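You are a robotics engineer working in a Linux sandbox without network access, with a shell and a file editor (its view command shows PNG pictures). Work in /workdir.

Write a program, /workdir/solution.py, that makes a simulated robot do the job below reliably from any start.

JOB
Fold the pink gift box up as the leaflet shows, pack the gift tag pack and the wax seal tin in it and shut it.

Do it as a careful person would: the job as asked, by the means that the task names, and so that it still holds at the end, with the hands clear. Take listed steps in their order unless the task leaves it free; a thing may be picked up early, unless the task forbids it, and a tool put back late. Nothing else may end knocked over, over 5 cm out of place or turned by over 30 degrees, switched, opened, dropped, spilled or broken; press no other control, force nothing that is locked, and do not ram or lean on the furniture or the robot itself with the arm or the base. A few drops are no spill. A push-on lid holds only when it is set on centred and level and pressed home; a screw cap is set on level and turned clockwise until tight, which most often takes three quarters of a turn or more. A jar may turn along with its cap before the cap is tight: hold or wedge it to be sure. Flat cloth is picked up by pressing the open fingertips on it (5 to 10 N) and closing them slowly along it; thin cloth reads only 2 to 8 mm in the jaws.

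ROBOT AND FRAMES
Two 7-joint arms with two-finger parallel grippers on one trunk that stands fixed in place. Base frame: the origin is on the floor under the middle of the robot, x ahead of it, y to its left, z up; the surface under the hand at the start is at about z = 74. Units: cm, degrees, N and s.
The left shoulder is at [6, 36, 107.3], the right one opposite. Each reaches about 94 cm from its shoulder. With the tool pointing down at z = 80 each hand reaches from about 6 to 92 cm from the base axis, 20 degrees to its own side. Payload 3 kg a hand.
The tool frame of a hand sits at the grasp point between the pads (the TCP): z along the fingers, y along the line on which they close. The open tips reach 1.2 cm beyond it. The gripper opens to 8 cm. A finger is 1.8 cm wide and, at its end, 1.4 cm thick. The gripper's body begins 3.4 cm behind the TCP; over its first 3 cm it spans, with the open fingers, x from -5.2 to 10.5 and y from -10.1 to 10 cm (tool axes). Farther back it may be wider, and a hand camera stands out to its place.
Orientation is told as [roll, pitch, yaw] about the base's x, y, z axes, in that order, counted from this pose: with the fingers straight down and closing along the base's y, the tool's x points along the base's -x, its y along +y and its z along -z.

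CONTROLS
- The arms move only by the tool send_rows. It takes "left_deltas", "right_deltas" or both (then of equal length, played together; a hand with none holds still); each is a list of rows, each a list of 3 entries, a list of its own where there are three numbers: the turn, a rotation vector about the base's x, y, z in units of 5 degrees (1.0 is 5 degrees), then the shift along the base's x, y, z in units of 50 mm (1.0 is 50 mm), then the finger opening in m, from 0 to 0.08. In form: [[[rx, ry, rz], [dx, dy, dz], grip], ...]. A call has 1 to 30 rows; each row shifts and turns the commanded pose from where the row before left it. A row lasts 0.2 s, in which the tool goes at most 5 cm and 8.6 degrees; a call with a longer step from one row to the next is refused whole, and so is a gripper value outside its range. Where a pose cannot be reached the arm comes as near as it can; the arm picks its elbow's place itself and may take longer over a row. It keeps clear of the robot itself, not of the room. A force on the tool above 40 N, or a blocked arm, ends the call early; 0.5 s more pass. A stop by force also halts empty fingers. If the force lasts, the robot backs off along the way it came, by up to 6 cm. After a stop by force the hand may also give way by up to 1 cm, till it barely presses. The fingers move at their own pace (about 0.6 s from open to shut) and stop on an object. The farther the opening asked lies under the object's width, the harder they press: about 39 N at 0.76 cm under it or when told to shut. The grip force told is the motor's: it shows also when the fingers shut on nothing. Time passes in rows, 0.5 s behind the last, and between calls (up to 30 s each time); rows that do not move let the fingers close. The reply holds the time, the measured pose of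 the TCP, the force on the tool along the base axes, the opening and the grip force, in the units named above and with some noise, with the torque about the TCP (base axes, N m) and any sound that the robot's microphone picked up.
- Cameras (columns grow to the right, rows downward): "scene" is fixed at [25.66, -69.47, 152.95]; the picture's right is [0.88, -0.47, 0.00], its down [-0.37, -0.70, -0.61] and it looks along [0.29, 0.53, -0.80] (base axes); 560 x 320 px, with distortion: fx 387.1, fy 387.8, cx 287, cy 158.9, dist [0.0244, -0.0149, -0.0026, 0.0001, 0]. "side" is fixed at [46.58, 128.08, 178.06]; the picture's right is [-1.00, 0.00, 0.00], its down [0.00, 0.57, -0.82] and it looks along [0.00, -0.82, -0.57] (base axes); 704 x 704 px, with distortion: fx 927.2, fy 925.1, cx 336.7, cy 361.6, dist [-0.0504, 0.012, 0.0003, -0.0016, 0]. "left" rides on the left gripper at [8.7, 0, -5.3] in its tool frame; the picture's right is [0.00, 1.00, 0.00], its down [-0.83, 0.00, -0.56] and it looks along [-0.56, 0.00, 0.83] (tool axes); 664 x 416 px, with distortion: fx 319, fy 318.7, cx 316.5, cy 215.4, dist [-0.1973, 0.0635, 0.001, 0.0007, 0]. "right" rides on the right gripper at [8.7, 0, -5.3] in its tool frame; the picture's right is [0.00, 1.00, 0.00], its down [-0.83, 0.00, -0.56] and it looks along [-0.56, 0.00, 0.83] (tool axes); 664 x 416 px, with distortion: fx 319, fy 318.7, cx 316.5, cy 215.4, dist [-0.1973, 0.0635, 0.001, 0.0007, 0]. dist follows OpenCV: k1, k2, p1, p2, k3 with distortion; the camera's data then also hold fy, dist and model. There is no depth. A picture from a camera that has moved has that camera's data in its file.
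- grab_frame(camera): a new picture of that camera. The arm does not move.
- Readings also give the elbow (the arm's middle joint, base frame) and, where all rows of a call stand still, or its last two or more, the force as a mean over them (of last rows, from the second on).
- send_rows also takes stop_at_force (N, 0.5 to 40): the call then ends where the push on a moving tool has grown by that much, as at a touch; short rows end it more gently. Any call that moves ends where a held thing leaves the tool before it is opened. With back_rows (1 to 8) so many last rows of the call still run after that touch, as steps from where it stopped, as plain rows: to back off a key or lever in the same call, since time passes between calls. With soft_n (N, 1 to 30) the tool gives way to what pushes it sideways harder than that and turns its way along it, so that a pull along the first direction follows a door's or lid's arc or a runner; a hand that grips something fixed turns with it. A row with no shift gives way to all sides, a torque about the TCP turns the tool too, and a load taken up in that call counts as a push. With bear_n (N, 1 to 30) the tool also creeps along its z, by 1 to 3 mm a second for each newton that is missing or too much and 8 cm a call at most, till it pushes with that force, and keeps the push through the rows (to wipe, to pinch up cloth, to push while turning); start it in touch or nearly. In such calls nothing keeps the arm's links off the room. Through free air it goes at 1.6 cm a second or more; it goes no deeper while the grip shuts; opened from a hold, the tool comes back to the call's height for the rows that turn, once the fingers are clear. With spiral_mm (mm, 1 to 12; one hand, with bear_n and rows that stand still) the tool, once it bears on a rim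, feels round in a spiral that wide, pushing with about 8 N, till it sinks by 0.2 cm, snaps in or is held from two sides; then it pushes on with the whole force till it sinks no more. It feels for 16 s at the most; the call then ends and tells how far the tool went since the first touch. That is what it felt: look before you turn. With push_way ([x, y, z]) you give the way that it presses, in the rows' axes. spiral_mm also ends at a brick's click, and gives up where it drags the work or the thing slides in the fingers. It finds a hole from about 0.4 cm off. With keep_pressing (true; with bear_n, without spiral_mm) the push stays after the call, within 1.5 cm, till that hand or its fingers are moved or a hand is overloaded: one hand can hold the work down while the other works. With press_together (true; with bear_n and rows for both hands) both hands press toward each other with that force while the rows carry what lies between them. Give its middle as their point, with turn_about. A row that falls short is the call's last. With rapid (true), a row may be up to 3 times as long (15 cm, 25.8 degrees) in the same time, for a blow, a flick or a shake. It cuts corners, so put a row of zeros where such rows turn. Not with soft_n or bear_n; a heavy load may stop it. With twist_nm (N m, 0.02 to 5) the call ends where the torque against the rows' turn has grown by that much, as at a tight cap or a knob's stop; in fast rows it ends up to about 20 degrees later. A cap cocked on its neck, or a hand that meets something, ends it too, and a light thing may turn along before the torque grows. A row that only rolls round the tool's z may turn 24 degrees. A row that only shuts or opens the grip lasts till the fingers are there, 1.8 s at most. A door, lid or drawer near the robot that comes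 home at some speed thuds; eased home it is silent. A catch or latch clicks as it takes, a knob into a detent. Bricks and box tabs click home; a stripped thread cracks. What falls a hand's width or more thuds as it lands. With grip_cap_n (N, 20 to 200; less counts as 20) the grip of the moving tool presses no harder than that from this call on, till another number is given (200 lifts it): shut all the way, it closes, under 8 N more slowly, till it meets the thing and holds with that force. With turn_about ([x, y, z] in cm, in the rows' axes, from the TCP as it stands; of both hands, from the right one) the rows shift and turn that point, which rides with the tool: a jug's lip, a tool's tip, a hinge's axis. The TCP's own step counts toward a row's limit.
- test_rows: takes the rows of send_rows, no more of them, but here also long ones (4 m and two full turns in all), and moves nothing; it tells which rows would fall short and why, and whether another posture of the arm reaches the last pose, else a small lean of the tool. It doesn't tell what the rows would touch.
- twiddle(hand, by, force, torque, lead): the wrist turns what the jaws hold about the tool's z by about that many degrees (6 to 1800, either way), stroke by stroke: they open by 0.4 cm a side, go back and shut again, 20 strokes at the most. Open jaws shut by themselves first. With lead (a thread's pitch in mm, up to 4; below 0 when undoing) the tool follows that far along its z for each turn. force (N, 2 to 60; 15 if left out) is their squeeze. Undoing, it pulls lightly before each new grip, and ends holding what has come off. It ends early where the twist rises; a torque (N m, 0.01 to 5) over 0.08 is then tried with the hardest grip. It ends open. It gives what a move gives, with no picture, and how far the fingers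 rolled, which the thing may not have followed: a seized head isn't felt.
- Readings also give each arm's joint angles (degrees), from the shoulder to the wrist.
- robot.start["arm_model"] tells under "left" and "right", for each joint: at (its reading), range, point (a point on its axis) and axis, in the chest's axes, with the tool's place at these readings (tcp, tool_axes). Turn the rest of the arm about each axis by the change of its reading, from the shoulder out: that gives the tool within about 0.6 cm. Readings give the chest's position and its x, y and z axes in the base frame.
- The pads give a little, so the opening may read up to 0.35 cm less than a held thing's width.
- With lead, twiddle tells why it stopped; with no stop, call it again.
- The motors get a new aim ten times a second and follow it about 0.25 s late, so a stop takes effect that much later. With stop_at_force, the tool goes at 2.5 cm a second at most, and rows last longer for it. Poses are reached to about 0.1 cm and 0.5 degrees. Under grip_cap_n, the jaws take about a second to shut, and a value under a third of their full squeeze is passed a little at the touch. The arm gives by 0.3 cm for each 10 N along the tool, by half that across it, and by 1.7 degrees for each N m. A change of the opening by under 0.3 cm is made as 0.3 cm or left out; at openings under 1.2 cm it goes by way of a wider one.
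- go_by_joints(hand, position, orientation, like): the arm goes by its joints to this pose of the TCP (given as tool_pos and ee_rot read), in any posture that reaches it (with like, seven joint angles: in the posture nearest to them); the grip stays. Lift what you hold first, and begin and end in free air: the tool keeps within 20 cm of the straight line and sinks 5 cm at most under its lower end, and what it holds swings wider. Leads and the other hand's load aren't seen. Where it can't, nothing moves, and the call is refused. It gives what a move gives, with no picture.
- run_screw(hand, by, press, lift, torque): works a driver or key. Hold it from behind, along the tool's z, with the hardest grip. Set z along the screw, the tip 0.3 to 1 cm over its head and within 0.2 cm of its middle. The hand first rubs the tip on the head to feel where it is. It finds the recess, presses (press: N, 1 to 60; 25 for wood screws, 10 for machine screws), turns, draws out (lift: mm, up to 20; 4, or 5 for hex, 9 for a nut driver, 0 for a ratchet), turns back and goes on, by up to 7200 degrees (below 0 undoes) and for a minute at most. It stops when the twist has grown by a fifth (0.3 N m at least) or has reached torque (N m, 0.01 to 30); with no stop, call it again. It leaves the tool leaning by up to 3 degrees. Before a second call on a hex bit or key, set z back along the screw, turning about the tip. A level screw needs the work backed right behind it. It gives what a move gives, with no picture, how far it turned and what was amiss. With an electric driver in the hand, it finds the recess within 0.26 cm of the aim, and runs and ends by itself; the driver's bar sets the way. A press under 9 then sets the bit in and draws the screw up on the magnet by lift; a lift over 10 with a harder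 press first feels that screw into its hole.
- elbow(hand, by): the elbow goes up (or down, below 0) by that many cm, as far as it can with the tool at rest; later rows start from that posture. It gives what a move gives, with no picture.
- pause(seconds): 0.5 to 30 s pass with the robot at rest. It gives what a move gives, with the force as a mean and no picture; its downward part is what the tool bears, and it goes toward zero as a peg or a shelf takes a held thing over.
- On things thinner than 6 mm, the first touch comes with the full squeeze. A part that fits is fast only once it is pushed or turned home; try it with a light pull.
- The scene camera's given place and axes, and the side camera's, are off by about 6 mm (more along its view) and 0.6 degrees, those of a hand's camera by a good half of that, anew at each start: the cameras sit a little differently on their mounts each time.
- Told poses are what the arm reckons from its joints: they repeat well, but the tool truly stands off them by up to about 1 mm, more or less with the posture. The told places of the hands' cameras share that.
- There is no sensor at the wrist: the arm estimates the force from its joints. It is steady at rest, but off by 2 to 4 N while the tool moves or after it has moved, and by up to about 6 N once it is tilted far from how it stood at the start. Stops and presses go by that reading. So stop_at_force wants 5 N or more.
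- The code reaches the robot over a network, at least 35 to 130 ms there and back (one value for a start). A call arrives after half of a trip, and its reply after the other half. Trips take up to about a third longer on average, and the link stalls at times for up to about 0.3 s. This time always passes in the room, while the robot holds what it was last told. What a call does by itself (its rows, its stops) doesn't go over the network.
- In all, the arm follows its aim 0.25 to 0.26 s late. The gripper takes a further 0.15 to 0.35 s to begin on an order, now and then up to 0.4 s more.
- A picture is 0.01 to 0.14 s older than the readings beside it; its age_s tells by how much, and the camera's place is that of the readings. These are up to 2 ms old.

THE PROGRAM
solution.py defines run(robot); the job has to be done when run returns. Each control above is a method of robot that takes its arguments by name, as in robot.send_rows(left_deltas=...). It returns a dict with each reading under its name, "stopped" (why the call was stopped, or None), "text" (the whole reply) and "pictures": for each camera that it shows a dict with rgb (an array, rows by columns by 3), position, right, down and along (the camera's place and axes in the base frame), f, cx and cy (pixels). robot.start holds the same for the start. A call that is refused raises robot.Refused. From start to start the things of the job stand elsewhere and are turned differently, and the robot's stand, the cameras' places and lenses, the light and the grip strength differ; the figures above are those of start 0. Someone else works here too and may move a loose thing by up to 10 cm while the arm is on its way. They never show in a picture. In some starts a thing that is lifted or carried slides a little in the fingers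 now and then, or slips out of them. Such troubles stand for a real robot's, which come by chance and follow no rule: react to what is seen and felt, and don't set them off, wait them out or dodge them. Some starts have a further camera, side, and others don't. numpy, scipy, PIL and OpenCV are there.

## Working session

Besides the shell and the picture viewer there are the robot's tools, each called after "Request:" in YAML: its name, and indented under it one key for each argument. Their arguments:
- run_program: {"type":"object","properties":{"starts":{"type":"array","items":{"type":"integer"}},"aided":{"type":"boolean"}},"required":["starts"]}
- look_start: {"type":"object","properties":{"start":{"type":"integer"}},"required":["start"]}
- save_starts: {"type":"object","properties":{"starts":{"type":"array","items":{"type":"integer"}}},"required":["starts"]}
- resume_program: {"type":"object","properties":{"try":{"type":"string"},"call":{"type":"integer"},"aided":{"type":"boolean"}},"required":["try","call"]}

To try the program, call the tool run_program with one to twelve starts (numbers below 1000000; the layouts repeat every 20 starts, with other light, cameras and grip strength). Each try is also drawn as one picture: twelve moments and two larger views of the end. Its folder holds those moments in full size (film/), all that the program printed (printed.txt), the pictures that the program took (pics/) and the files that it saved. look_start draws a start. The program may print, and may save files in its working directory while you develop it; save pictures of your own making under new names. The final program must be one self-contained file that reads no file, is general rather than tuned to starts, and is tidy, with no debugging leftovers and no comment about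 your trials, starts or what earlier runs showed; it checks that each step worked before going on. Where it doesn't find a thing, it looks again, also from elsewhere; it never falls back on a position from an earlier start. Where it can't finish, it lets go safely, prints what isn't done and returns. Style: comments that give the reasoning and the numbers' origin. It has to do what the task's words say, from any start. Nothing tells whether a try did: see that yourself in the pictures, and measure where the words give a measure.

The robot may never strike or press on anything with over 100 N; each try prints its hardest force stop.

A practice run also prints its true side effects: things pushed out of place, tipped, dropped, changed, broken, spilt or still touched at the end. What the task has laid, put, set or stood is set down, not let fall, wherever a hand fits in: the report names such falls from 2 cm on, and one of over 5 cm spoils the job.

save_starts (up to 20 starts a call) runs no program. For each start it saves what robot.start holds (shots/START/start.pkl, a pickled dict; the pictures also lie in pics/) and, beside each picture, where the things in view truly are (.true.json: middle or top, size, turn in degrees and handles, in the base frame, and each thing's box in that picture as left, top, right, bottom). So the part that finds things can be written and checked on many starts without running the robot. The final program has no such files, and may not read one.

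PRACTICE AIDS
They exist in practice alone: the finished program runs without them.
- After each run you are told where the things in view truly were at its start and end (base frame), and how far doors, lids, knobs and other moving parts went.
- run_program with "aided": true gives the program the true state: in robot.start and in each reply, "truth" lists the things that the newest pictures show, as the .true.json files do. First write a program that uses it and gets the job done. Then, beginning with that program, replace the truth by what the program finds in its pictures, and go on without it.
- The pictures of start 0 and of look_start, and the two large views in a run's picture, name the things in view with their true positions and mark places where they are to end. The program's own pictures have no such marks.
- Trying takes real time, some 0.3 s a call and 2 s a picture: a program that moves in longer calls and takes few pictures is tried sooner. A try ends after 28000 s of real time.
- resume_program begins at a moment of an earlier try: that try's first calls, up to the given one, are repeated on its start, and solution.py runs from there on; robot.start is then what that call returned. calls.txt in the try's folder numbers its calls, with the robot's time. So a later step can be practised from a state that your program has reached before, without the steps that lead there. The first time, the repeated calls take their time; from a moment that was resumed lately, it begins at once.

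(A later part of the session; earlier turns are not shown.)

```bash
cd /workdir; for s in 205 207 209 212; do echo $s; awk '$1>=135 && $1<=185 {printf "%s:%s%s ", $1,$2,($4=="send_rows"?"":substr($4,1,1))}' runs/088_start$s/calls.txt; echo; done; python - <<'E'
import glob,cv2,numpy as np
f=sorted(glob.glob('runs/088_start205/pics/*_left.png')); print([x[-12:-9] for x in f])
f=f[-9:-3]
ims=[cv2.resize(cv2.imread(x)[20:330,130:520],None,fx=1.15,fy=1.15) for x in f]
cv2.imwrite('tmp/m.png',np.vstack([np.hstack(ims[:3]),np.hstack(ims[3:])]))
E
```

```text
205
135:244.9g 136:250.4 137:251.4 138:252.8 139:255.7 140:258.8p 141:260.1 142:261.3 143:262.2 144:265.2 145:265.3g 146:270.4 147:271.1 148:272.9 149:274.5 150:279.0 151:280.1 152:281.1 153:282.2 154:285.2 155:285.2g 156:290.1 157:290.9 158:292.7 159:294.2 160:298.8 161:299.8 162:300.7 163:301.6 164:302.4 165:303.5 166:306.7 167:306.7g 168:312.2 169:313.7 170:315.5 171:317.0 172:321.6 173:323.1 174:324.1 175:325.0 176:325.8 177:327.0 178:329.9 179:330.0g 180:335.0 181:335.7 182:336.6 183:338.4 184:339.9 185:344.5 
207
135:250.3 136:251.0 137:251.1g 138:257.0 139:258.0 140:259.1 141:262.2 142:265.3p 143:266.8 144:268.2 145:269.1 146:272.1 147:272.2g 148:277.2 149:277.9 150:279.7 151:281.3 152:285.9 153:287.4 154:288.3 155:289.8 156:290.9 157:292.0 158:293.2 159:294.4 160:297.4 161:297.5g 162:301.5 163:302.3 164:304.1 165:305.6 166:310.2 167:311.7 168:312.7 169:313.6 170:314.6 171:316.2 172:318.6 173:319.4 174:320.4 175:321.4p 176:322.4 177:323.2 178:324.0 179:325.1 180:326.2p 181:327.0 182:327.8 183:328.9 184:329.7 185:330.4 
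209
135:244.2 136:245.3 137:248.4 138:251.4p 139:253.0 140:254.2 141:255.2 142:258.1 143:258.9 144:258.9g 145:263.9 146:264.7 147:266.4 148:268.0 149:272.5 150:274.0 151:274.9 152:276.4 153:277.4 154:278.3 155:279.5 156:280.6 157:283.6 158:283.7g 159:288.6 160:289.3 161:291.1 162:292.6 163:297.2 164:298.7 165:300.1 166:301.1 167:302.1 168:303.6 169:305.4 170:306.2 171:308.2 172:309.2p 173:310.6 174:311.3 175:312.1 176:313.2 177:314.3p 178:315.0 179:315.8 180:316.6 181:317.3 182:318.1 183:318.8 184:320.4p 185:322.3 
212
135:248.6 136:248.7g 137:254.4 138:255.5 139:257.4 140:260.4 141:263.4p 142:265.5 143:267.9 144:268.9 145:271.9 146:271.9g 147:277.1 148:277.8 149:278.6 150:280.3 151:281.9 152:286.4 153:287.9 154:288.9 155:290.3 156:291.3 157:292.3 158:293.2 159:294.4 160:297.3 161:297.4g 162:303.2 163:304.1 164:305.9 165:307.4 166:312.0 167:312.9 168:313.9 169:315.3 170:316.8 171:318.3 172:320.6 173:321.8 174:323.2 175:324.2p 176:326.1 177:326.9 178:327.6 179:328.8 180:329.8p 181:330.6 182:331.4 183:332.1 184:333.0 185:333.7 
['000', '006', '011', '014', '016', '022', '034', '037', '048', '053', '079', '094', '116', '147', '165', '177', '188', '201', '214', '228', '242', '257']
```

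View /workdir/tmp/m.png

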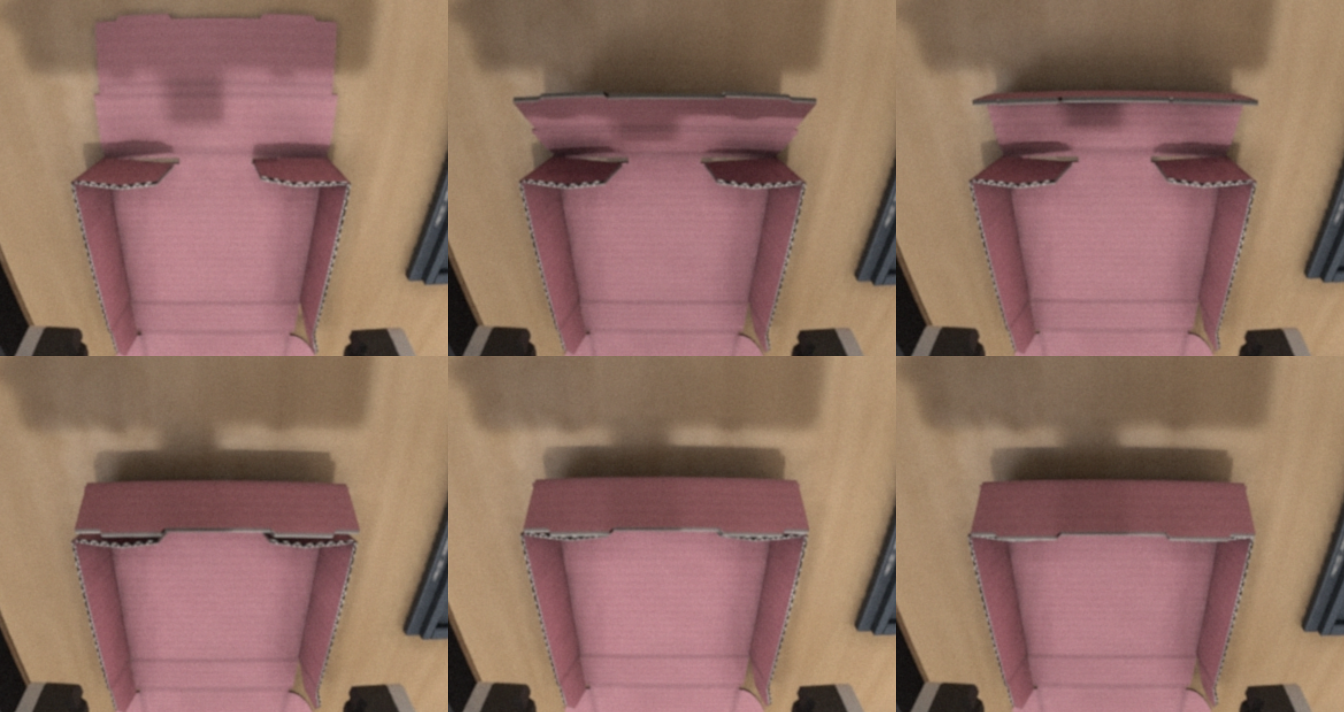

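```bash
cd /workdir; ls; cmp solution.py old/final_v1.py && echo same; wc -l solution.py src/*.py; ls runs | tail -30
```

```text
e.py
fake.py
fk.sh
jl.py
kin.py
lib0.py
lib1.py
lib2.py
mk.sh
mont.py
old
pics
rs.py
rs.sh
runs
shots
solution.py
src
start0
tmp
vis.py
vt.py
same
  1357 solution.py
   191 src/a_rig.py
    69 src/b_model.py
   253 src/c_vision.py
   374 src/d_fold.py
   468 src/f_main.py
    70 src/z_dbg.py
  2782 total
082_start112
082_start114
083_start115
083_start116
083_start118
083_start119
083_start132
084_start116
085_start116
086_start116
087_start200
087_start203
087_start204
087_start206
087_start208
087_start210
087_start213
087_start216
087_start217
087_start219
088_start201
088_start202
088_start205
088_start207
088_start209
088_start211
088_start212
088_start214
088_start215
088_start218
```

```bash
cd /workdir; cat src/d_fold.py
```

```text
# ------------------------------------------------------------------------------------------------------- folding

def lean(degrees, rot=DOWN):
    """Leans a hand's wrist towards the box's back (or, below zero, towards its front)."""
    return turn("x", degrees) @ rot


def way(angle):
    """The direction from the box's back over its top to its front, in which the back wall and the lid swing."""
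    return vec(0, -cos(angle), sin(angle))


def press(rig, box, hand, point, rot, opening, force, at=(0, 0, TIP)):
    """Presses fingertips on a point of the card and keeps the push while the other hand works. A hard touch can
    trip the force limit, so the last millimetres are slow, and a trip only starts the press anew."""
    way_down = [box.pose(vec(*point) + over * UP, rot, opening, at) for over in (1.8, 0.9, 0.45, 0.2, 0.05, -0.1)]
    for last in (False, False, True):
        try:
            rig.move(hand, *way_down)
            rig.move(hand, *[Pose()] * 5, bear_n=force, keep_pressing=True, push_way=[0, 0, -1])
            break
        except Hitch:
            if last:
                raise
    rig.resync(hand)
    tip = box.local(rig.told[hand].pos + rig.told[hand].rot @ at)
    if abs(tip[2] - point[2]) > 0.6:
        raise Hitch("the holding hand did not meet the card where it should be")


def hold_flat(rig, box, hand, u, v, opening):
    """Pins a flat panel. 27 N gives about 13 N of friction; the lean keeps the two wrists apart."""
    rot = lean(-7, TO_FRONT) if hand == box.front else lean(7, TO_BACK)
    rig.travel({hand: [box.pose((u, v, 6.5), rot, opening)]})
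    press(rig, box, hand, (u, v, CARD), rot, opening, 27)


class Flap:
    """A flap that lies flat, and the poses of the shut fingers that fold it. They work with the outer face of a
    fingertip, the only flat side it has; places are given for the lower edge of that face."""

    def __init__(self, box, hinge, out, length, rot):
        self.box, self.hinge, self.out, self.length, self.rot = box, vec(*hinge, 0), vec(*out, 0), length, rot
        self.corner = vec(0, 0, TIP) - FINGER * np.round(self.out @ rot)

    def at(self, out, height, tilt=0):
        rot = spin(np.cross(UP, self.out), tilt) @ self.rot
        return self.box.pose(self.hinge + out * self.out + height * UP, rot, 0, self.corner)

    def edge(self, angle, push, below=0.0, tilt=0):
        """Against the free edge of the flap at this angle, pushed in by `push`."""
        return self.at(self.length * cos(angle) + CARD / 2 * sin(angle) - push,
                       max(0, self.length * sin(angle) - below), tilt)

    def face(self, angle, radius, tilt=0):
        """Against the underside of the flap at this angle."""
        return self.at(radius * cos(angle) + CARD / 2 * sin(angle),
                       radius * sin(angle) + CARD / 2 * (1 - cos(angle)), tilt)


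def feel_edge(rig, hand, flap):
    """Finds the flap's edge by touch and moves `flap` there. False if the finger went under it instead."""
    on, beyond = flap.length - 1.8, flap.length + 0.7
    # The card's top gives the height: the fingertip has to pass the table by a hair to meet a 3 mm edge.
    # The pad gives by 0.04 mm a newton.
    rig.move(hand, *[flap.at(on, height) for height in (2, 1, 0.6, 0.4, 0.25, 0.1, -0.05)])
    low = rig.measured(hand).pos[2] + 0.004 * rig.force(hand)[2] - TABLE - TIP - 0.195
    start = flap.at(beyond, low)
    rig.move(hand, flap.at(on, 1.2), flap.at(beyond + 0.3, 1.2), flap.at(beyond + 0.3, low + 0.3),
             flap.at(beyond, low + 0.15), start)
    miss = start.pos[2] - rig.measured(hand).pos[2]
    if abs(miss) > 0.04:
        rig.shift(hand, miss * UP)
    out = flap.box.axes @ flap.out
    # The force estimate jumps as the arm starts, so only a stop that a second try cannot pass is the edge.
    for attempt in range(5):
        gone = (start.pos - rig.measured(hand).pos) @ out
        if rig.shift(hand, (gone - 1.7) * out, stop_at_force=7, step=0.1):
            return False
        if attempt and (start.pos - rig.measured(hand).pos) @ out - gone < 0.15:
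            break
    off = (rig.told[hand].pos - flap.edge(0, 0).pos) @ out + 0.08    # the stop comes 0.8 mm after the touch
    flap.hinge = flap.hinge + off * flap.out + low * UP
    return True


def raise_edge(rig, hand, flap, last):
    """No finger fits under flat card, so its edge is lifted by friction: pushed towards the crease, then along its
    arc. It then rests high enough for a fingertip. The arms give about 1 cm for 22 N, so the push is 13 N."""
    push = 0.6
    if feel_edge(rig, hand, flap):
        rig.move(hand, *[flap.edge(0, share * push) for share in (0.6, 0.9, 0.9)],
                 *[flap.edge(a, push) for a in (1, 3, 6, *range(10, last + 1, 5))])


def fold_over(rig, hand, flap, angle, last, tilt=0):
    """Bends a flap that stands at `angle` over to `last`, lets the crease set and backs off along the same arc."""
    length = flap.length
    rig.travel({hand: [flap.at(length - 1.8 if angle < 10 else length + 0.85, 6.5)]})
    if angle < 10:
        raise_edge(rig, hand, flap, 35)
    push = 0.15 if angle < 10 else 0.45    # an edge that was only seen, not felt, is known to 3 mm

    def tilted(a):
        return tilt * np.clip((a - 35) / 55, 0, 1)

    rig.move(hand, *[flap.at(length + 0.85, height) for height in (2.5, 1, 0.4)],
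             *[flap.edge(a, push, 0.75, tilted(a)) for a in range(13, 91, 11)],
             *[flap.face(a, length - 1.1, tilted(a)) for a in (*range(100, last - 3, 12), last)])
    rig.wait(3)
    rig.move(hand, *[flap.face(a, length - 0.95, tilted(a)) for a in (145, 120, 90) if a < last],
             flap.at(2.3, length - 1), flap.at(2.3, 6.5))


def fold_side(rig, box, s, angle):
    """Bent to 164 degrees a side wall comes to rest about upright."""
    rig.travel({box.front: [box.pose((-2.2 * s, 4, 8), lean(-7, TO_FRONT), 7)],
                box.back: [box.pose((12 * s, -8, 8), TO_BACK, 0)]})
    hold_flat(rig, box, box.front, -2.2 * s, 4, 7)
    fold_over(rig, box.back, Flap(box, (HALF_U * s, -6.2), (s, 0), WALL, TO_BACK), angle, 164)


def pinch_side(rig, box, hand, s, v, rot, outwards=0):
    """Takes a standing side wall between the fingers. Returns the pose on it, as a function of the box's frame."""
    rot = turn("y", s * outwards) @ rot

    def on_wall(frame, height=2.2, grip=None):
        return frame.pose((s * (HALF_U + height * sin(outwards)), v, height), rot, grip)

    rig.travel({hand: [on_wall(box, 6.5, 3.5)]})
    rig.move(hand, on_wall(box), step=1.5)
    rig.grip(hand, 0, grip_cap_n=60)
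    return on_wall


def release(rig, hand):
    rig.grip(hand, 3.5)
    rig.rise({hand: 6.5})


def fold_ear(rig, box, hand, s, end):
    """Swings the ear at the front (end 1) or back (end -1) of side s round until it almost lies on that side. One
    finger pushes it; then the jaws close on ear and side together, so the side takes no load. The fingertips stay
    2.6 cm up, since the other finger swings wide and has to pass over low things on the table."""
    rot = TO_FRONT if end > 0 else TO_BACK
    side_u, opening, radius, low = HALF_U + 0.1, 4.5, 3.6, 2.6

    def at(angle, height=low, gap=0.0):
        stand_off = CARD / 2 + gap + FINGER / 2 * abs(cos(angle)) + HALF_PAD * abs(sin(angle))
        u = side_u - radius * sin(angle) + stand_off * cos(angle) + FINGER / 2 + opening / 2
        v = EAR_V + radius * cos(angle) + stand_off * sin(angle)
        return box.pose((s * u, end * v, height), rot, opening)

    rig.travel({hand: [at(-35, 6.5, 1.0)]})
    rig.move(hand, at(-35, low, 1.0), *[at(a) for a in range(-30, 151, 15)],
             box.pose((s * (side_u - 0.65), end * 5.0, low), rot))
    rig.grip(hand, 1.8)
    rig.wait(2)
    rig.grip(hand, opening)
    rig.move(hand, at(150), at(120), at(90), at(75), at(75, 6.5))


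def leading(box, v, height, opening, tilt):
    """The front hand, placed by the outer edge of the fingertip that is nearer to the box's back."""
    return box.pose((1.2, v, height), lean(-tilt), opening, (0, -opening / 2 - FINGER, TIP))


def trailing(box, v, height, opening, tilt):
    """The front hand, placed by the inner edge of its other fingertip."""
    return box.pose((1.2, v, height), lean(-tilt), opening, (0, opening / 2, TIP))


def lift_front(rig, box, raised):
    """Swings the front wall, with wall top and inner wall as one strip, upright. It comes to rest half way."""
    rig.travel({FRONT: [box.pose((1.2, 19, 9), DOWN, 0)], BACK: [box.pose((0, -6, 8), lean(7, TO_BACK), 7)]})
    hold_flat(rig, box, BACK, 0, -4.7, 7)
    flap = Flap(box, (1.2, HALF_V), (0, 1), 9.05, DOWN)
    if not raised:
        rig.move(FRONT, flap.at(flap.length - 1.8, 6))
        raise_edge(rig, FRONT, flap, 40)

    def polar(a, radius, tilt):
        """The fingertip reaches 1 cm under the strip's end."""
        return leading(box, flap.hinge[1] + radius * cos(a) - sin(tilt), radius * sin(a) - cos(tilt), 0, tilt)

    rig.move(FRONT, leading(box, 17.5, 4, 0, 0), leading(box, 17.5, 1, 0, 0), leading(box, 17.3, 0.25, 0, 0),
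             polar(8, 8.85, 0), polar(13, 8.75, 3), *[polar(a, 8.75, min(22, a / 2.5)) for a in range(20, 101, 10)])
    rig.wait(1)
    rig.move(FRONT, polar(75, 9.5, 12), polar(55, 11, 20))


def crease_inner_wall(rig, box, angles):
    """Holds the inner wall and bends it by 100 degrees while the front wall goes down again. Unbent, the strip
    would fold at whichever of its three creases gave first."""
    def held(wall, top, inner, grip=None, radius=2.1):
        tip = (vec(0, HALF_V, CARD / 2) + WALL * way(180 - wall) + WALL_TOP * way(180 - wall - top)
               + radius * way(180 - wall - top - inner))
        return box.pose(tip, lean(wall + top + inner - 90), grip)

    start, end = vec(*angles) + (3, 2, 3), vec(3, 14, 103)
    rig.travel({FRONT: [box.pose((0, 17, 13), DOWN, 4), held(*start, 4, 6.5)]})
    rig.move(FRONT, held(*start, 4, 4.5), held(*start))
    rig.grip(FRONT, 0, grip_cap_n=200)
    rig.move(FRONT, *[held(*between) for between in np.linspace(start, end, 13)[1:]])
    rig.wait(2.5)
    rig.move(FRONT, held(20, 8, 65))
    rig.grip(FRONT, 4.2)
    rig.move(FRONT, held(20, 8, 65, radius=7))


def roll_front(rig, box, sprung):
    """Pushes the front wall up, rolls the inner wall over the ears and presses its tabs into the floor's slots."""
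    rig.travel({FRONT: [leading(box, 17, 9, 4.2, 0)], BACK: [box.pose((-3.6, -6, 8), lean(7, TO_BACK), 3.6)]})
    hold_flat(rig, box, BACK, -3.6, -4.9, 3.6)
    if sprung:
        # After a roll that did not lock, the inner wall is bent far enough to pass under the leading finger.
        rig.move(FRONT, trailing(box, 12, 7, 6.5, 25), trailing(box, 12, 2.2, 6.5, 25))
        upright = (10, 2.6, 6.5, 25), (7.9, 3.5, 6.5, 25), (8, 3.5, 4.2, 22)
        rig.move(FRONT, *[trailing(box, *p) for p in upright], step=1.2)
    else:
        over = (13, 4), (11.5, 4.7), (10, 5.5), (8.2, 6.1), (6.4, 6.2), (4.8, 5.8), (3.7, 5.1)
        rig.move(FRONT, leading(box, 16, 4, 4.2, 0), *[leading(box, *p, 4.2, 12) for p in over], step=1.2)
    # One finger has led the inner wall over the top. The other now backs the front wall while the jaws close.
    for p in (8.6, 3.4, 3.9, 12), (8.4, 2.7, 3.7, 12), (8.1, 2.0, 3.1, 10), (7.9, 1.7, 2.1, 8), (7.9, 1.8, 1.5, 6):
        rig.move(FRONT, trailing(box, *p), trailing(box, *p))
    seat_tabs(rig, box)
    rig.grip(FRONT, 3)


def seat_tabs(rig, box):
    """Presses on the wall top with the palm, while the jaws keep the tabs over their slots. That takes an opening
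    within 0.7 mm of the three layers' thickness: any wider and the tabs land on the floor, any narrower and the
    pads stick on the front wall. Tilted by 17 degrees, the palm arrives before the fingertips meet the floor."""
    def at(v, height):
        return box.pose((0.2, v, height), turn("y", 17) @ DOWN)

    rig.travel({FRONT: [at(EAR_V, 1.2)]})
    opening, rig.clicks = 0.95, 0
    for _ in range(6):
        # A firm pinch draws the hand onto the wall's true middle; a little beyond it, the inner pad does the work.
        rig.grip(FRONT, 0.5)
        rig.wait(0.5)
        middle = box.local(rig.measured(FRONT).pos)[1] + 0.12
        rig.grip(FRONT, 1.6)
        rig.travel({FRONT: [at(middle, 1.2)]}, within=0.03)
        rig.grip(FRONT, opening)
        rig.wait(0.5)
        if rig.reply[FRONT + "_grasp_force"] > 8:
            opening += 0.05
            continue
        rig.travel({FRONT: [at(middle, 1.2)]}, within=0.03)
        # The two tabs click home at 25 to 30 N, most of which goes into bending the wall top.
        with suppress(Hitch):
            for height in 0.5, *np.arange(0.15, -1, -0.12):
                if rig.clicks < 2 and rig.force(FRONT)[2] < 32:
                    rig.move(FRONT, at(middle, height))
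        rig.wait(1)
        if rig.clicks > 1:
            return
        rig.travel({FRONT: [at(middle, 1.2)]})
        opening -= 0.03


def on_lid(wall, lid, radius, behind=0.0):
    """A point of the lid, `radius` from its crease, with the back wall and the lid at these angles."""
    return (vec(0, -HALF_V, CARD / 2) + BACK_WALL * way(wall) + radius * way(wall + lid)
            + behind * way(wall + lid - 90))


def hold_rim(rig, box):
    """Pins the box by the top of its front wall, leaning well out of the way of the lid's flap."""
    rot, at = lean(-40, TO_FRONT), (0.3, 0, TIP)
    rig.travel({FRONT: [box.pose((0, 7.8, 8), rot, 0, at)]})
    press(rig, box, FRONT, (0, 7.8, RIM), rot, 0, 18, at)


def hold_lid(rig, box, wall, lid):
    """Pins the lid on the table. Where it stands a little, the fingertips meet it at the spot that they are to hold,
    since the box slides more easily than they do."""
    rot, edge, radius = lean(-7, TO_FRONT), (-HALF_PAD, 0, TIP), 5
    spot = on_lid(wall, lid, radius, -CARD / 2)
    rig.travel({FRONT: [box.pose(spot + 7 * UP, rot, 3, edge)]})
    rig.move(FRONT, box.pose(vec(*spot[:2], max(spot[2], 2.1)), rot, 3, edge), step=2)
    press(rig, box, FRONT, on_lid(0, 0, radius - HALF_PAD, -CARD / 2), rot, 3, 27)


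def lid_flap(rig, box):
    """Brings the back hand to the lid's flap. It works off the middle, where the two wrists are farther apart."""
    rig.travel({BACK: [box.pose((4.7, -33, 6.5), TO_BACK, 0), box.pose((4.7, -33, 6.5), DOWN)]})
    return Flap(box, (4.7, FLAP_V), (0, -1), FLAP, DOWN)


def lift_back(rig, box, wall, lid, bend):
    """Lifts back wall, lid and flap off the table as one strip, until it stays high enough to be taken hold of."""
    def under(wall, lid, bend, tilt=40, reach=1.5):
        end = on_lid(wall, lid, LID) + FLAP * way(wall + lid + bend) + CARD / 2 * way(wall + lid + bend - 90)
        return box.pose(end + (4.7, 0, 0) - reach * way(90 - tilt), lean(tilt), 0, (0, FINGER, TIP))

    flap = lid_flap(rig, box)
    if wall + lid + bend < 10:
        hold_lid(rig, box, wall, lid)    # held farther off, the strip would buckle under the push on its edge
        rig.move(BACK, flap.at(FLAP - 1.8, 6))
        raise_edge(rig, BACK, flap, 35)
        rig.move(BACK, flap.at(FLAP + 0.85, 2.5))
    rig.move(BACK, *[flap.at(FLAP + 0.85, height) for height in (2.5, 1, 0.4)])
    rig.rise({FRONT: 6.5})
    hold_flat(rig, box, FRONT, 0, -3, 3)
    # The finger leans more and more, to get under the flap's end as the table leaves it room.
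    arc = ((0, 0, 14, 0, 0.6), (0, 0, 24, 10, 1), (2, 1, 30, 20, 1.3), (8, 4, 30, 30), (15, 8, 30, 35), (30, 14, 28),
           (55, 21, 22))
    rig.move(BACK, *[under(*p) for p in arc], step=2)
    rig.wait(2)
    rig.move(BACK, under(25, 6, 15), box.pose((4.7, -36, 10), lean(30)))


def swing_lid(rig, box, start, far, rest):
    """Takes the lid by its flap and bends the creases of back wall, lid and flap from the angles `start` to `far`.
    It lets go at `rest`, about where they spring back to."""
    def held(wall, lid, bend, grip=None, radius=1.7):
        return box.pose(on_lid(wall, lid, LID) + radius * way(wall + lid + bend), lean(90 - wall - lid - bend), grip)

    rig.travel({BACK: [box.pose((0, -33, 22), DOWN, 4), held(*start, 4, 7.5)]})
    hold_rim(rig, box)
    rig.move(BACK, held(*start))
    rig.grip(BACK, 0, grip_cap_n=200)
    rig.move(BACK, *[held(*between) for between in np.linspace(start, far, 13)[1:]])
    rig.wait(2.5)
    rig.move(BACK, *[held(*between) for between in np.linspace(far, rest, 6)[1:]])
    rig.grip(BACK, 4)
    rig.move(BACK, held(*rest, radius=7.5), box.pose((0, -33, 22), DOWN))


def behind_lid(box, wall, lid, radius, tilt=38):
    """The back hand, with its shut fingertips against the lid's outside."""
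    return box.pose(on_lid(wall, lid, radius, CARD / 2), lean(tilt, TO_BACK), 0, (-HALF_PAD, 0, TIP))


def push_back_up(rig, box):
    """Pushes the lid from behind until the back wall stands against the sides. The fingertip slides outwards as it
    goes: its drag brings the wall up before the lid's own crease gives. The hand comes in as low as its camera
    allows, so that the palm passes under the flap's edge; head on, that edge would jam."""
    rig.travel({BACK: [box.pose((0, -32, 16), lean(20, TO_BACK), 0), box.pose((0, -29, 4), lean(38, TO_BACK))]})
    hold_rim(rig, box)
    arc = ((15, 2, 9.3), (28, 4, 9.3), (40, 6, 9.3), (50, 8, 9.4), (60, 10, 9.5), (70, 12, 9.6), (80, 15, 9.8),
           (90, 20, 10), (90, 30, 10.2))
    rig.move(BACK, *[behind_lid(box, *p) for p in arc], step=1.2)


def shut_lid(rig, box):
    """The back hand pushes the lid up and over; the front hand tucks the flap in behind the front wall."""
    def tucker(v, height, tilt=20):
        return box.pose((0, v, height), lean(-tilt, TO_FRONT), 0, (-HALF_PAD, 0, TIP))

    push_back_up(rig, box)
    try:
        rig.move(BACK, *[behind_lid(box, 90, *p) for p in ((40, 10.4), (50, 10.5), (58, 10.6), (64, 10.7))], step=1.2)
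        rig.leave({FRONT: [box.pose((0, 8.8, 5.6), lean(-40, TO_FRONT)), tucker(10, 5.8, 30)]})
        rig.move(BACK, behind_lid(box, 90, 69, 10.7, 35))
        rig.move(FRONT, tucker(8.6, 5.6), tucker(7.5, 5.4), tucker(6.2, 5.3), step=0.5)
        # At 78 degrees the flap's end is 0.7 cm under the rim, and the front hand can leave.
        rig.move(BACK, behind_lid(box, 90, 78, 10.7, 32), step=0.5)
        if rig.force(BACK)[2] > 14:
            raise Hitch("the lid is caught on the rim")
    finally:
        # Straight up, the front hand would catch the flap and bend it back.
        rig.leave({FRONT: [tucker(9, 5.6), tucker(13, 6), tucker(16, 10)]})


def press_lid(rig, box):
    """Presses the lid flush, where friction holds it. It can come up a little as the box settles, hence twice."""
    for _ in range(2):
        rig.move(BACK, *[behind_lid(box, 90, lid, 10.7, 10) for lid in (82, 86, 89)], step=0.5)
        rig.wait(2)
    rig.rise({BACK: 12})
```

```bash
cd /workdir; cat src/f_main.py
```

```text
# ------------------------------------------------------------------------------------------------------- the job

Item = namedtuple("Item", "name width length parking place yaw")
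ITEM_HEIGHT, OVER_RIM = 1.7, RIM + 0.5
# In the box the pack lies across at the back and the tin before it, 1 cm clear of each other and of the flap's way.
ITEMS = (Item("gift tag pack", 5.2, 9.0, (42, 41), (0, -3.1), 0),
         Item("wax seal tin", 4.8, 4.8, (54, 39), (0, 2.9), -90))
SIDES = (1, -1)
# Joint angles for the two looking poses with the elbow swung out by about 40 degrees (worked out from the arm model).
SURVEY_POSTURE, LOOK_POSTURE = [-60, 31, 88, 105, -18, 95, 35], [-82, 43, 101, 151, -54, 54, -30]
LOOKOUTS = (53.5, 47, 60)    # how far ahead the hands stand for a view from high up: first choice, then the others
STRIP, BACK_STRIP = ("front wall", "wall top", "inner wall"), ("back wall", "lid", "flap")
AGREES = 0.8    # a true fit has nine tenths of its outline on the card's, a false one at most three quarters


def both(name, angle):
    return {(name, s): angle for s in SIDES}


def side_up(s):
    """Folding a side over presses its ears on the flat panels, which bends them back a little."""
    return {("side", s): 85, ("front ear", s): -20, ("back ear", s): -18}


class Job:
    def __init__(self, robot):
        self.rig = Rig(robot)
        self.box, self.angles = None, dict.fromkeys(PANELS, 0.0)
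        self.items, self.room, self.bench = {}, None, None
        self.mounts = {hand: np.zeros(6) for hand in HANDS}

    # Looking

    def view(self, hand):
        return View(self.rig.picture(hand), self.rig.measured(hand), self.mounts[hand])

    def overview(self, x=LOOKOUTS[0]):
        """Both cameras look down from 42 cm, and between them see all of the table that the work needs."""
        rig = self.rig
        rig.rise(dict.fromkeys(HANDS, 12))
        rig.travel({hand: [Pose(vec(x, y, 110), turn("y", 24) @ DOWN, 8)] for hand, y in zip(HANDS, (20, -24))})
        rig.elbows_out(HANDS, SURVEY_POSTURE)
        return [self.view(hand) for hand in HANDS]

    def close_view(self):
        """From over the box's front, with the back hand out of sight behind the lid."""
        rig, box = self.rig, self.box
        poses = {FRONT: box.pose((0, 9, 18), TO_FRONT, 8), BACK: box.pose((0, -35, 16), TO_BACK)}
        rig.travel({hand: [Pose(vec(*rig.told[hand].pos[:2], max(rig.told[hand].pos[2], TABLE + 12))), pose]
                    for hand, pose in poses.items()})
        rig.elbows_out(HANDS, LOOK_POSTURE)
        return [self.view(FRONT)]

    def fit(self, views, expected):
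        """Fits the box near its last place or, failing that, wherever it is."""
        fit = fit_box(views, self.box, self.angles, expected)
        elsewhere = seek_box(views, fit.angles) if fit.agreement < AGREES else None
        if elsewhere:
            fit = max(fit, fit_box(views, elsewhere, self.angles, expected), key=lambda fit: fit.agreement)
        return fit

    def survey(self, expected=None):
        """Finds the box and the free room from high up."""
        for x, enough in zip(LOOKOUTS, (AGREES, 0.7, 0.5)):
            views = self.overview(x)
            fit = self.fit(views, expected or {})
            if fit.agreement > enough:
                self.box, self.angles = fit.box, fit.angles
                self.room = Room(views, self.box, self.angles)
                return views
        raise GiveUp("finding the box")

    def look(self, expected=None):
        """Finds the box and its angles from close by. If it is not where it was, it is sought and looked at anew."""
        for enough in AGREES, AGREES, 0.7, 0.6:
            views = self.close_view()
            fit = fit_box(views, self.box, self.angles, expected or {})
            moved = np.linalg.norm(fit.box.origin - self.box.origin) > 4 or abs(wrap(fit.box.yaw - self.box.yaw)) > 15
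            if fit.agreement < enough:
                self.box = self.fit(self.overview(), expected or {}).box
                continue
            self.box = fit.box
            if not moved:
                self.angles = fit.angles
                return views
        raise GiveUp("finding the box")

    def look_from_side(self, views, hand, v, height, unsure):
        """Adds a view across the box to those from its front, where the lid's and the flap's angles hardly show."""
        self.rig.travel({hand: [self.box.pose((-6, v, height), DOWN, 8)]})
        self.box, self.angles, _ = fit_box([*views, self.view(hand)], self.box, self.angles, unsure)

    def calibrate(self):
        """The cameras sit some millimetres off their told places. Views of the flat blank from three sides show by
        how much, since that error turns with the hand and the blank does not."""
        rig, mounts = self.rig, list(self.mounts.values())
        for enough in 0.9, 0.8, 0.7:
            for mount in mounts:
                mount[:] = 0
            for x in LOOKOUTS:
                views = self.overview(x)
                self.box = seek_box(views, self.angles)
                if self.box:
                    break
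            else:
                break
            over = vec(min(self.box.x, 50), max(self.box.y + 4, -10), TABLE + 21)    # within the left arm's reach
            rig.travel({BACK: [Pose(vec(48, -50, 108), DOWN)]})
            for yaw, aside in (0, (-5, 0, 0)), (-90, (0, 8, 0)), (-165, (4, 2, 0)):
                rig.travel({FRONT: [Pose(over + aside, turn("z", yaw) @ DOWN)]})
                views.append(self.view(FRONT))
            rig.travel({FRONT: [Pose(vec(48, 20, 100), TO_FRONT)]})
            fit = fine_fit(views, self.box, self.angles, mounts=mounts)
            if fit.agreement > enough:
                self.box, self.room = fit.box, Room(views[:2], fit.box, self.angles)
                return views[:2]
        raise GiveUp("finding the flat blank")

    # Trying

    def back_off(self):
        """Lets go of the card, if a hand has it, and takes both hands up."""
        rig = self.rig
        for hand in HANDS:
            for _ in range(3):
                try:
                    rig.resync(hand)
                    if rig.told[hand].grip < 3 and rig.measured(hand).grip > 0.1:
                        rig.grip(hand, min(8, rig.measured(hand).grip + 2.5))
                    rig.rise({hand: 12})
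                    break
                except Hitch:
                    continue

    def attempt(self, what, action):
        try:
            action()
            return True
        except Hitch as hitch:
            print(f"{what}: {hitch}")
            self.back_off()
            return False

    def insist(self, what, action):
        if not any(self.attempt(what, action) for _ in range(3)):
            raise GiveUp(what)

    def step(self, what, act, look, done, tries=4):
        """Does a step and looks at the result, until it is seen to be done."""
        for _ in range(tries):
            self.attempt(what, act)
            self.insist(what, look)
            if done():
                return
        raise GiveUp(what)

    def standing(self, *names, least):
        return all(self.angles[name] >= least for name in names)

    def near(self, goal):
        return np.linalg.norm(self.box.origin - goal.origin) < 2.5 and abs(wrap(self.box.yaw - goal.yaw)) < 6

    # The loose things

    def spot(self, item, views):
        """Finds an item in these views, else from 35 cm over where it was last seen, else from high up."""
        def looks():
            yield views
            if item in self.items:
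                self.rig.rise({FRONT: 24})
                self.rig.travel({FRONT: [Pose(self.items[item].world((0, 0, 28)) + (0, 6, 0), TO_FRONT, 8)]})
                yield [self.view(FRONT)]
            yield from map(self.overview, LOOKOUTS)

        best = Match(None, 0.0)
        for pictures in looks():
            best = max(best, find_item(item, pictures), key=lambda match: match.score)
            if best.score > 0.7:
                break
        if best.score < 0.5:
            raise GiveUp(f"finding the {item.name}")
        self.items[item] = best.place

    def hover_over(self, item):
        """Looks at an item from just over it, last thing before the grasp, since it may have been moved."""
        rig = self.rig
        for _ in range(5):
            above = self.items[item].world((0, 0, 11))
            rig.rise({FRONT: 9})
            rig.travel({FRONT: [Pose(above, self.grasp_turn(item), 8)]})
            self.spot(item, [self.view(FRONT)])
            if np.linalg.norm(self.items[item].world((0, 0, 11)) - rig.told[FRONT].pos) < 2.5:
                return self.items[item]
        raise Hitch(f"the {item.name} is not where it can be seen from close by")

    def grasp_turn(self, item):
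        spot = self.items[item]
        if item.length > item.width:
            return turn("z", wrap(spot.yaw + 45, 180) - 45) @ DOWN
        return turn("z", -90 if self.in_box(spot, 2) else -45) @ DOWN

    def in_box(self, spot, margin=0.0):
        u, v, _ = self.box.local(spot.origin)
        return abs(u) < HALF_U + margin and abs(v) < HALF_V + margin

    def carry(self, item, route, floor):
        """Picks an item up and takes it along `route` (x, y, the height of its underside, the hand's yaw) to set it
        down on a surface `floor` over the table. It is kept low, so that it falls little if it slips."""
        rig = self.rig
        spot = self.hover_over(item)
        base = CARD if self.in_box(spot) else 0
        grasp = TIP + 0.25                       # the fingertips 2.5 mm over what the item lies on
        rig.move(FRONT, Pose(spot.world((0, 0, base + 8)), self.grasp_turn(item), item.width + (1.2 if base else 2.6)),
                 Pose(spot.world((0, 0, base + grasp + 2.2))))
        if not rig.move(FRONT, Pose(spot.world((0, 0, base + grasp))), stop_at_force=12):
            raise Hitch(f"a finger met something on its way down to the {item.name}")
        rig.grip(FRONT, 0, grip_cap_n=25)
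        try:
            if abs(rig.measured(FRONT).grip - item.width + 0.1) > 0.6:
                raise Hitch(f"the jaws do not hold the {item.name} across")
            path = [Pose(vec(x, y, TABLE + height + grasp), turn("z", yaw) @ DOWN) for x, y, height, yaw in route]
            lift = max(route[0][2], OVER_RIM if base else 0)
            rig.move(FRONT, Pose(spot.world((0, 0, lift + grasp))), *path,
                     Pose(vec(*route[-1][:2], TABLE + floor + grasp + 2)), step=3, carrying=True)
        finally:
            if rig.measured(FRONT).grip > 2:
                with suppress(Hitch):
                    rig.move(FRONT, Pose(vec(*rig.told[FRONT].pos[:2], TABLE + floor + grasp)), stop_at_force=9)
                rig.grip(FRONT, min(8, rig.measured(FRONT).grip + 0.9))
            self.items[item] = Frame(*rig.told[FRONT].pos[:2])
            rig.rise({FRONT: 9})

    def park(self, item):
        """The items lie where the blank has to go, so they wait at the far left."""
        def look():
            self.rig.grip(FRONT, 8)
            self.spot(item, [self.view(FRONT)])

        parking = self.room.free_spot(vec(*item.parking), item.length / 2 + 2)
        self.step(f"setting the {item.name} aside", lambda: self.carry(item, [(*parking, 2.4, item.yaw / 2)], 0), look,
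                  lambda: self.items[item].y > parking[1] - 4, tries=5)

    def pack(self, item):
        def act():
            box = self.box
            route = [(0, 15, 2.4), (0, 14, OVER_RIM), (*item.place, OVER_RIM)]
            if self.in_box(self.items[item], 3):
                route = route[-1:]
            self.carry(item, [(*box.world((u, v, 0))[:2], height, box.yaw + item.yaw) for u, v, height in route], CARD)

        def done():
            return np.abs(self.box.local(self.items[item].origin)[:2] - item.place).max() < 1.2

        self.step(f"packing the {item.name}", act, lambda: self.spot(item, self.look()), done, tries=5)

    # The steps, in the leaflet's order

    def clear_table(self):
        def find_all():
            views = self.calibrate()
            for item in ITEMS:
                self.spot(item, views)

        self.insist("finding the things", find_all)
        for item in ITEMS:
            self.park(item)
        self.insist("finding the blank", self.survey)

    def fold_first_side(self):
        """The side nearer to the robot is folded where the blank lies, and is then the handle to move it by."""
        s = -1 if abs(self.box.yaw) < 90 else 1

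        def act():
            yaw = wrap(self.box.yaw, 180)
            upright = Frame(self.box.x, self.box.y, yaw, mirrored=yaw < 0)
            fold_side(self.rig, upright, s if abs(wrap(self.box.yaw - yaw)) < 90 else -s, self.angles["side", s])

        self.step("folding the first side up", act, lambda: self.survey(side_up(s)),
                  lambda: self.standing(("side", s), least=68))

    def place_blank(self):
        """The place of work is as far from the robot's body as leaves a hand 5 cm of room beyond the blank."""
        rig, s = self.rig, max(SIDES, key=lambda s: self.angles["side", s])
        beyond = GRID[self.room.taken & (GRID[..., 0] > 50) & (np.abs(GRID[..., 1]) < 30)][:, 0].min(initial=np.inf)
        self.bench = Frame(np.clip(beyond - 17.5, 42, 46), 3)

        def act():
            box = self.box
            hand_yaw, stroke = wrap(box.yaw, 180) + 90, []
            for frame in self.room.slide(box, self.angles, self.bench):
                if stroke and not -5 < hand_yaw + wrap(frame.yaw - box.yaw) < 190:
                    break    # the end of the wrist's range; the rest takes a new grip
                stroke.append(frame)
            # The elbow is at its stop with the hand 31 cm from the shoulder, so a near wall is taken off its middle.
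            v = max((0, 2.5, -2.5, 5, -5),
                    key=lambda v: min(34, np.linalg.norm(box.world((s * HALF_U, v, 0))[:2] - BACK_SHOULDER)))
            rig.travel({FRONT: [Pose(vec(45, 38, 105), TO_FRONT)], BACK: [Pose(rig.told[BACK].pos, TO_BACK)]})
            on_wall = pinch_side(rig, box, BACK, s, v, turn("z", hand_yaw - box.yaw) @ DOWN)
            rig.move(BACK, *map(on_wall, stroke), step=2)
            release(rig, BACK)
            rig.travel({BACK: [Pose(rig.told[BACK].pos + 8 * UP, TO_BACK)]})
            self.box = stroke[-1]

        self.step("bringing the blank between the hands", act, self.survey, lambda: self.near(self.bench), tries=5)

    def fold_second_side(self):
        s = min(SIDES, key=lambda s: self.angles["side", s])
        self.step("folding the second side up", lambda: fold_side(self.rig, self.box, s, self.angles["side", s]),
                  lambda: self.look(side_up(s)), lambda: self.standing(("side", s), least=68))

    def fold_front_ears(self):
        rig, ears = self.rig, both("front ear", 89)

        def act():
            box = self.box
            for s in SIDES:
                if not self.standing(("front ear", s), least=30):
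                    rig.travel({FRONT: [box.pose((8 * s, 12, 8), TO_FRONT, 4.5)]})
                    pinch_side(rig, box, BACK, s, -6.5, TO_BACK, 4)
                    fold_ear(rig, box, FRONT, s, 1)
                    release(rig, BACK)

        self.step("folding the front ears in", act, lambda: self.look(ears), lambda: self.standing(*ears, least=30))
        self.angles.update(ears)    # once inside the outline, an ear's angle no longer shows

    def fold_front_wall(self):
        def act():
            lift_front(self.rig, self.box, raised=self.angles["front wall"] + self.angles["wall top"] / 2 > 5)

        self.step("folding the front wall up", act, lambda: self.look(dict(zip(STRIP, (47, 9, 8)))),
                  lambda: self.standing("front wall", least=35))

    def fold_inner_wall(self):
        def act():
            crease_inner_wall(self.rig, self.box, [self.angles[name] for name in STRIP])

        def done():
            return self.angles["front wall"] < 30 and sum(self.angles[name] for name in STRIP) > 60

        self.step("creasing the inner wall", act, lambda: self.look(dict(zip(STRIP, (16, 10, 53)))), done)

    def lock_inner_wall(self):
        """Unless its tabs hold, the front wall springs back to about 50 degrees."""
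        def act():
            sprung = self.angles["front wall"] > 35 and sum(self.angles[name] for name in STRIP) > 130
            roll_front(self.rig, self.box, sprung)

        locked = dict(zip(STRIP, (89, 79, 100)))
        self.step("locking the inner wall", act, lambda: self.look(locked),
                  lambda: self.standing("front wall", least=80), tries=6)
        self.angles.update({**locked, **both("side", 89), **both("front ear", 89)})

    def fold_back_ears(self):
        rig, ears = self.rig, both("back ear", 89)

        def act():
            box, rot = self.box, lean(-7, TO_FRONT)
            rig.travel({FRONT: [box.pose((0, 7.35, 8), rot, 0)], BACK: [box.pose((0, -13, 8), TO_BACK, 4.5)]})
            press(rig, box, FRONT, (0, 7.35, RIM), rot, 0, 20)
            for s in SIDES:
                if not self.standing(("back ear", s), least=30):
                    fold_ear(rig, box, BACK, s, -1)

        self.step("folding the back ears in", act, lambda: self.look(ears), lambda: self.standing(*ears, least=30))
        self.angles.update(ears)

    def move_box_along(self):
        """Brings the lid between the hands."""
        rig, goal = self.rig, Frame(self.bench.x + 1, 19)

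        def act():
            on_wall = pinch_side(rig, self.box, FRONT, 1, 3, TO_FRONT)
            rig.move(FRONT, on_wall(goal), step=2)
            release(rig, FRONT)
            self.box = goal

        self.step("moving the box along", act, self.look, lambda: self.near(goal))

    def lid_slope(self):
        return self.angles["back wall"] + self.angles["lid"]

    def look_at_lid(self, *angles):
        return self.look(dict(zip(BACK_STRIP, angles)))

    def fold_back_wall(self):
        rig = self.rig

        def push():
            push_back_up(rig, self.box)
            rig.wait(2.5)
            rig.move(BACK, behind_lid(self.box, 60, 12, 9.5), self.box.pose((0, -28, 9), lean(38, TO_BACK)))

        self.step("lifting the lid off the table", lambda: lift_back(rig, self.box, *map(self.angles.get, BACK_STRIP)),
                  lambda: self.look_at_lid(16, 18, FLAP_LIFTED), lambda: self.lid_slope() > 22)
        self.step("folding the back wall up", push, lambda: self.look_at_lid(38, 19, FLAP_LIFTED),
                  lambda: self.lid_slope() > 44)

    def fold_wings_and_flap(self):
        """These creases need the table behind them, so the lid is laid back for them and then stood up again."""
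        rig, wings = self.rig, both("wing", 93)

        def act():
            box = self.box
            rig.travel({BACK: [box.pose((9, -33, 8), TO_BACK, 0)]})
            hold_lid(rig, box, self.angles["back wall"], self.angles["lid"])
            for s in SIDES:
                if not self.standing(("wing", s), least=80):
                    wing, beside = Flap(box, (WING_U * s, -24.2), (s, 0), WING, TO_BACK), (9.5 * s, -27, 6.5)
                    rig.travel({BACK: [box.pose(beside, TO_BACK)]})
                    fold_over(rig, BACK, wing, self.angles["wing", s], 170)
                    rig.travel({BACK: [box.pose(beside, TO_BACK)]})
            # The flap is bent less, so that it springs against the front wall from inside and holds the lid.
            if not self.standing("flap", least=48):
                fold_over(rig, BACK, lid_flap(rig, box), self.angles["flap"], 125, 15)
            rig.travel({BACK: [box.pose((4.7, -35, 8), DOWN)]})

        def look():
            strip = dict(zip(BACK_STRIP, (12, 12, FLAP_REST)))
            self.look_from_side(self.look({**wings, **strip}), BACK, -24, 22, strip)

        def swing(what, far, rest, done):
            self.step(what, lambda: swing_lid(rig, self.box, [self.angles[name] for name in BACK_STRIP], far, rest),
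                      lambda: self.look_at_lid(*rest), done)

        swing("laying the lid back", (0, 24, 24), (10, 19, FLAP_LIFTED), lambda: self.lid_slope() < 42)
        self.angles["flap"] = FLAP_LIFTED    # as the hands have left it, whatever the view from the front made of it
        self.step("folding the lid's wings and flap in", act, look,
                  lambda: self.standing(*wings, least=80) and self.standing("flap", least=48))
        swing("standing the lid up again", (78, 22, 42), (26, 16, FLAP_REST), lambda: self.lid_slope() > 30)

    def pack_items(self):
        for item in ITEMS:
            self.pack(item)

    def shut_box(self):
        rig, level = self.rig, {"back wall": 87, "lid": 93}

        def act():
            box = self.box
            if self.lid_slope() < 168:
                shut_lid(rig, box)
            else:
                rig.travel({FRONT: [box.pose((0, 16, 12), TO_FRONT)]})
                rig.travel({BACK: [behind_lid(box, 90, 60, 10.7, 10)]})
            press_lid(rig, box)

        def look():
            views = self.look(level)
            if self.lid_slope() > 160:
                self.look_from_side(views, FRONT, 0, 13, {"lid": level["lid"]})

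        self.step("shutting the lid", act, look, lambda: self.lid_slope() > 178)

    STEPS = (clear_table, fold_first_side, place_blank, fold_second_side, fold_front_ears, fold_front_wall,
             fold_inner_wall, lock_inner_wall, fold_back_ears, move_box_along, fold_back_wall, fold_wings_and_flap,
             pack_items, shut_box)


def run(robot):
    job, to_do = Job(robot), list(Job.STEPS)
    try:
        while to_do:
            to_do[0](job)
            del to_do[0]
        print("The box is folded, packed and shut.")
    except (GiveUp, robot.Refused) as trouble:
        print(f"Stopped at: {trouble}. Not done:", ", ".join(step.__name__.replace("_", " ") for step in to_do))
    job.back_off()
```

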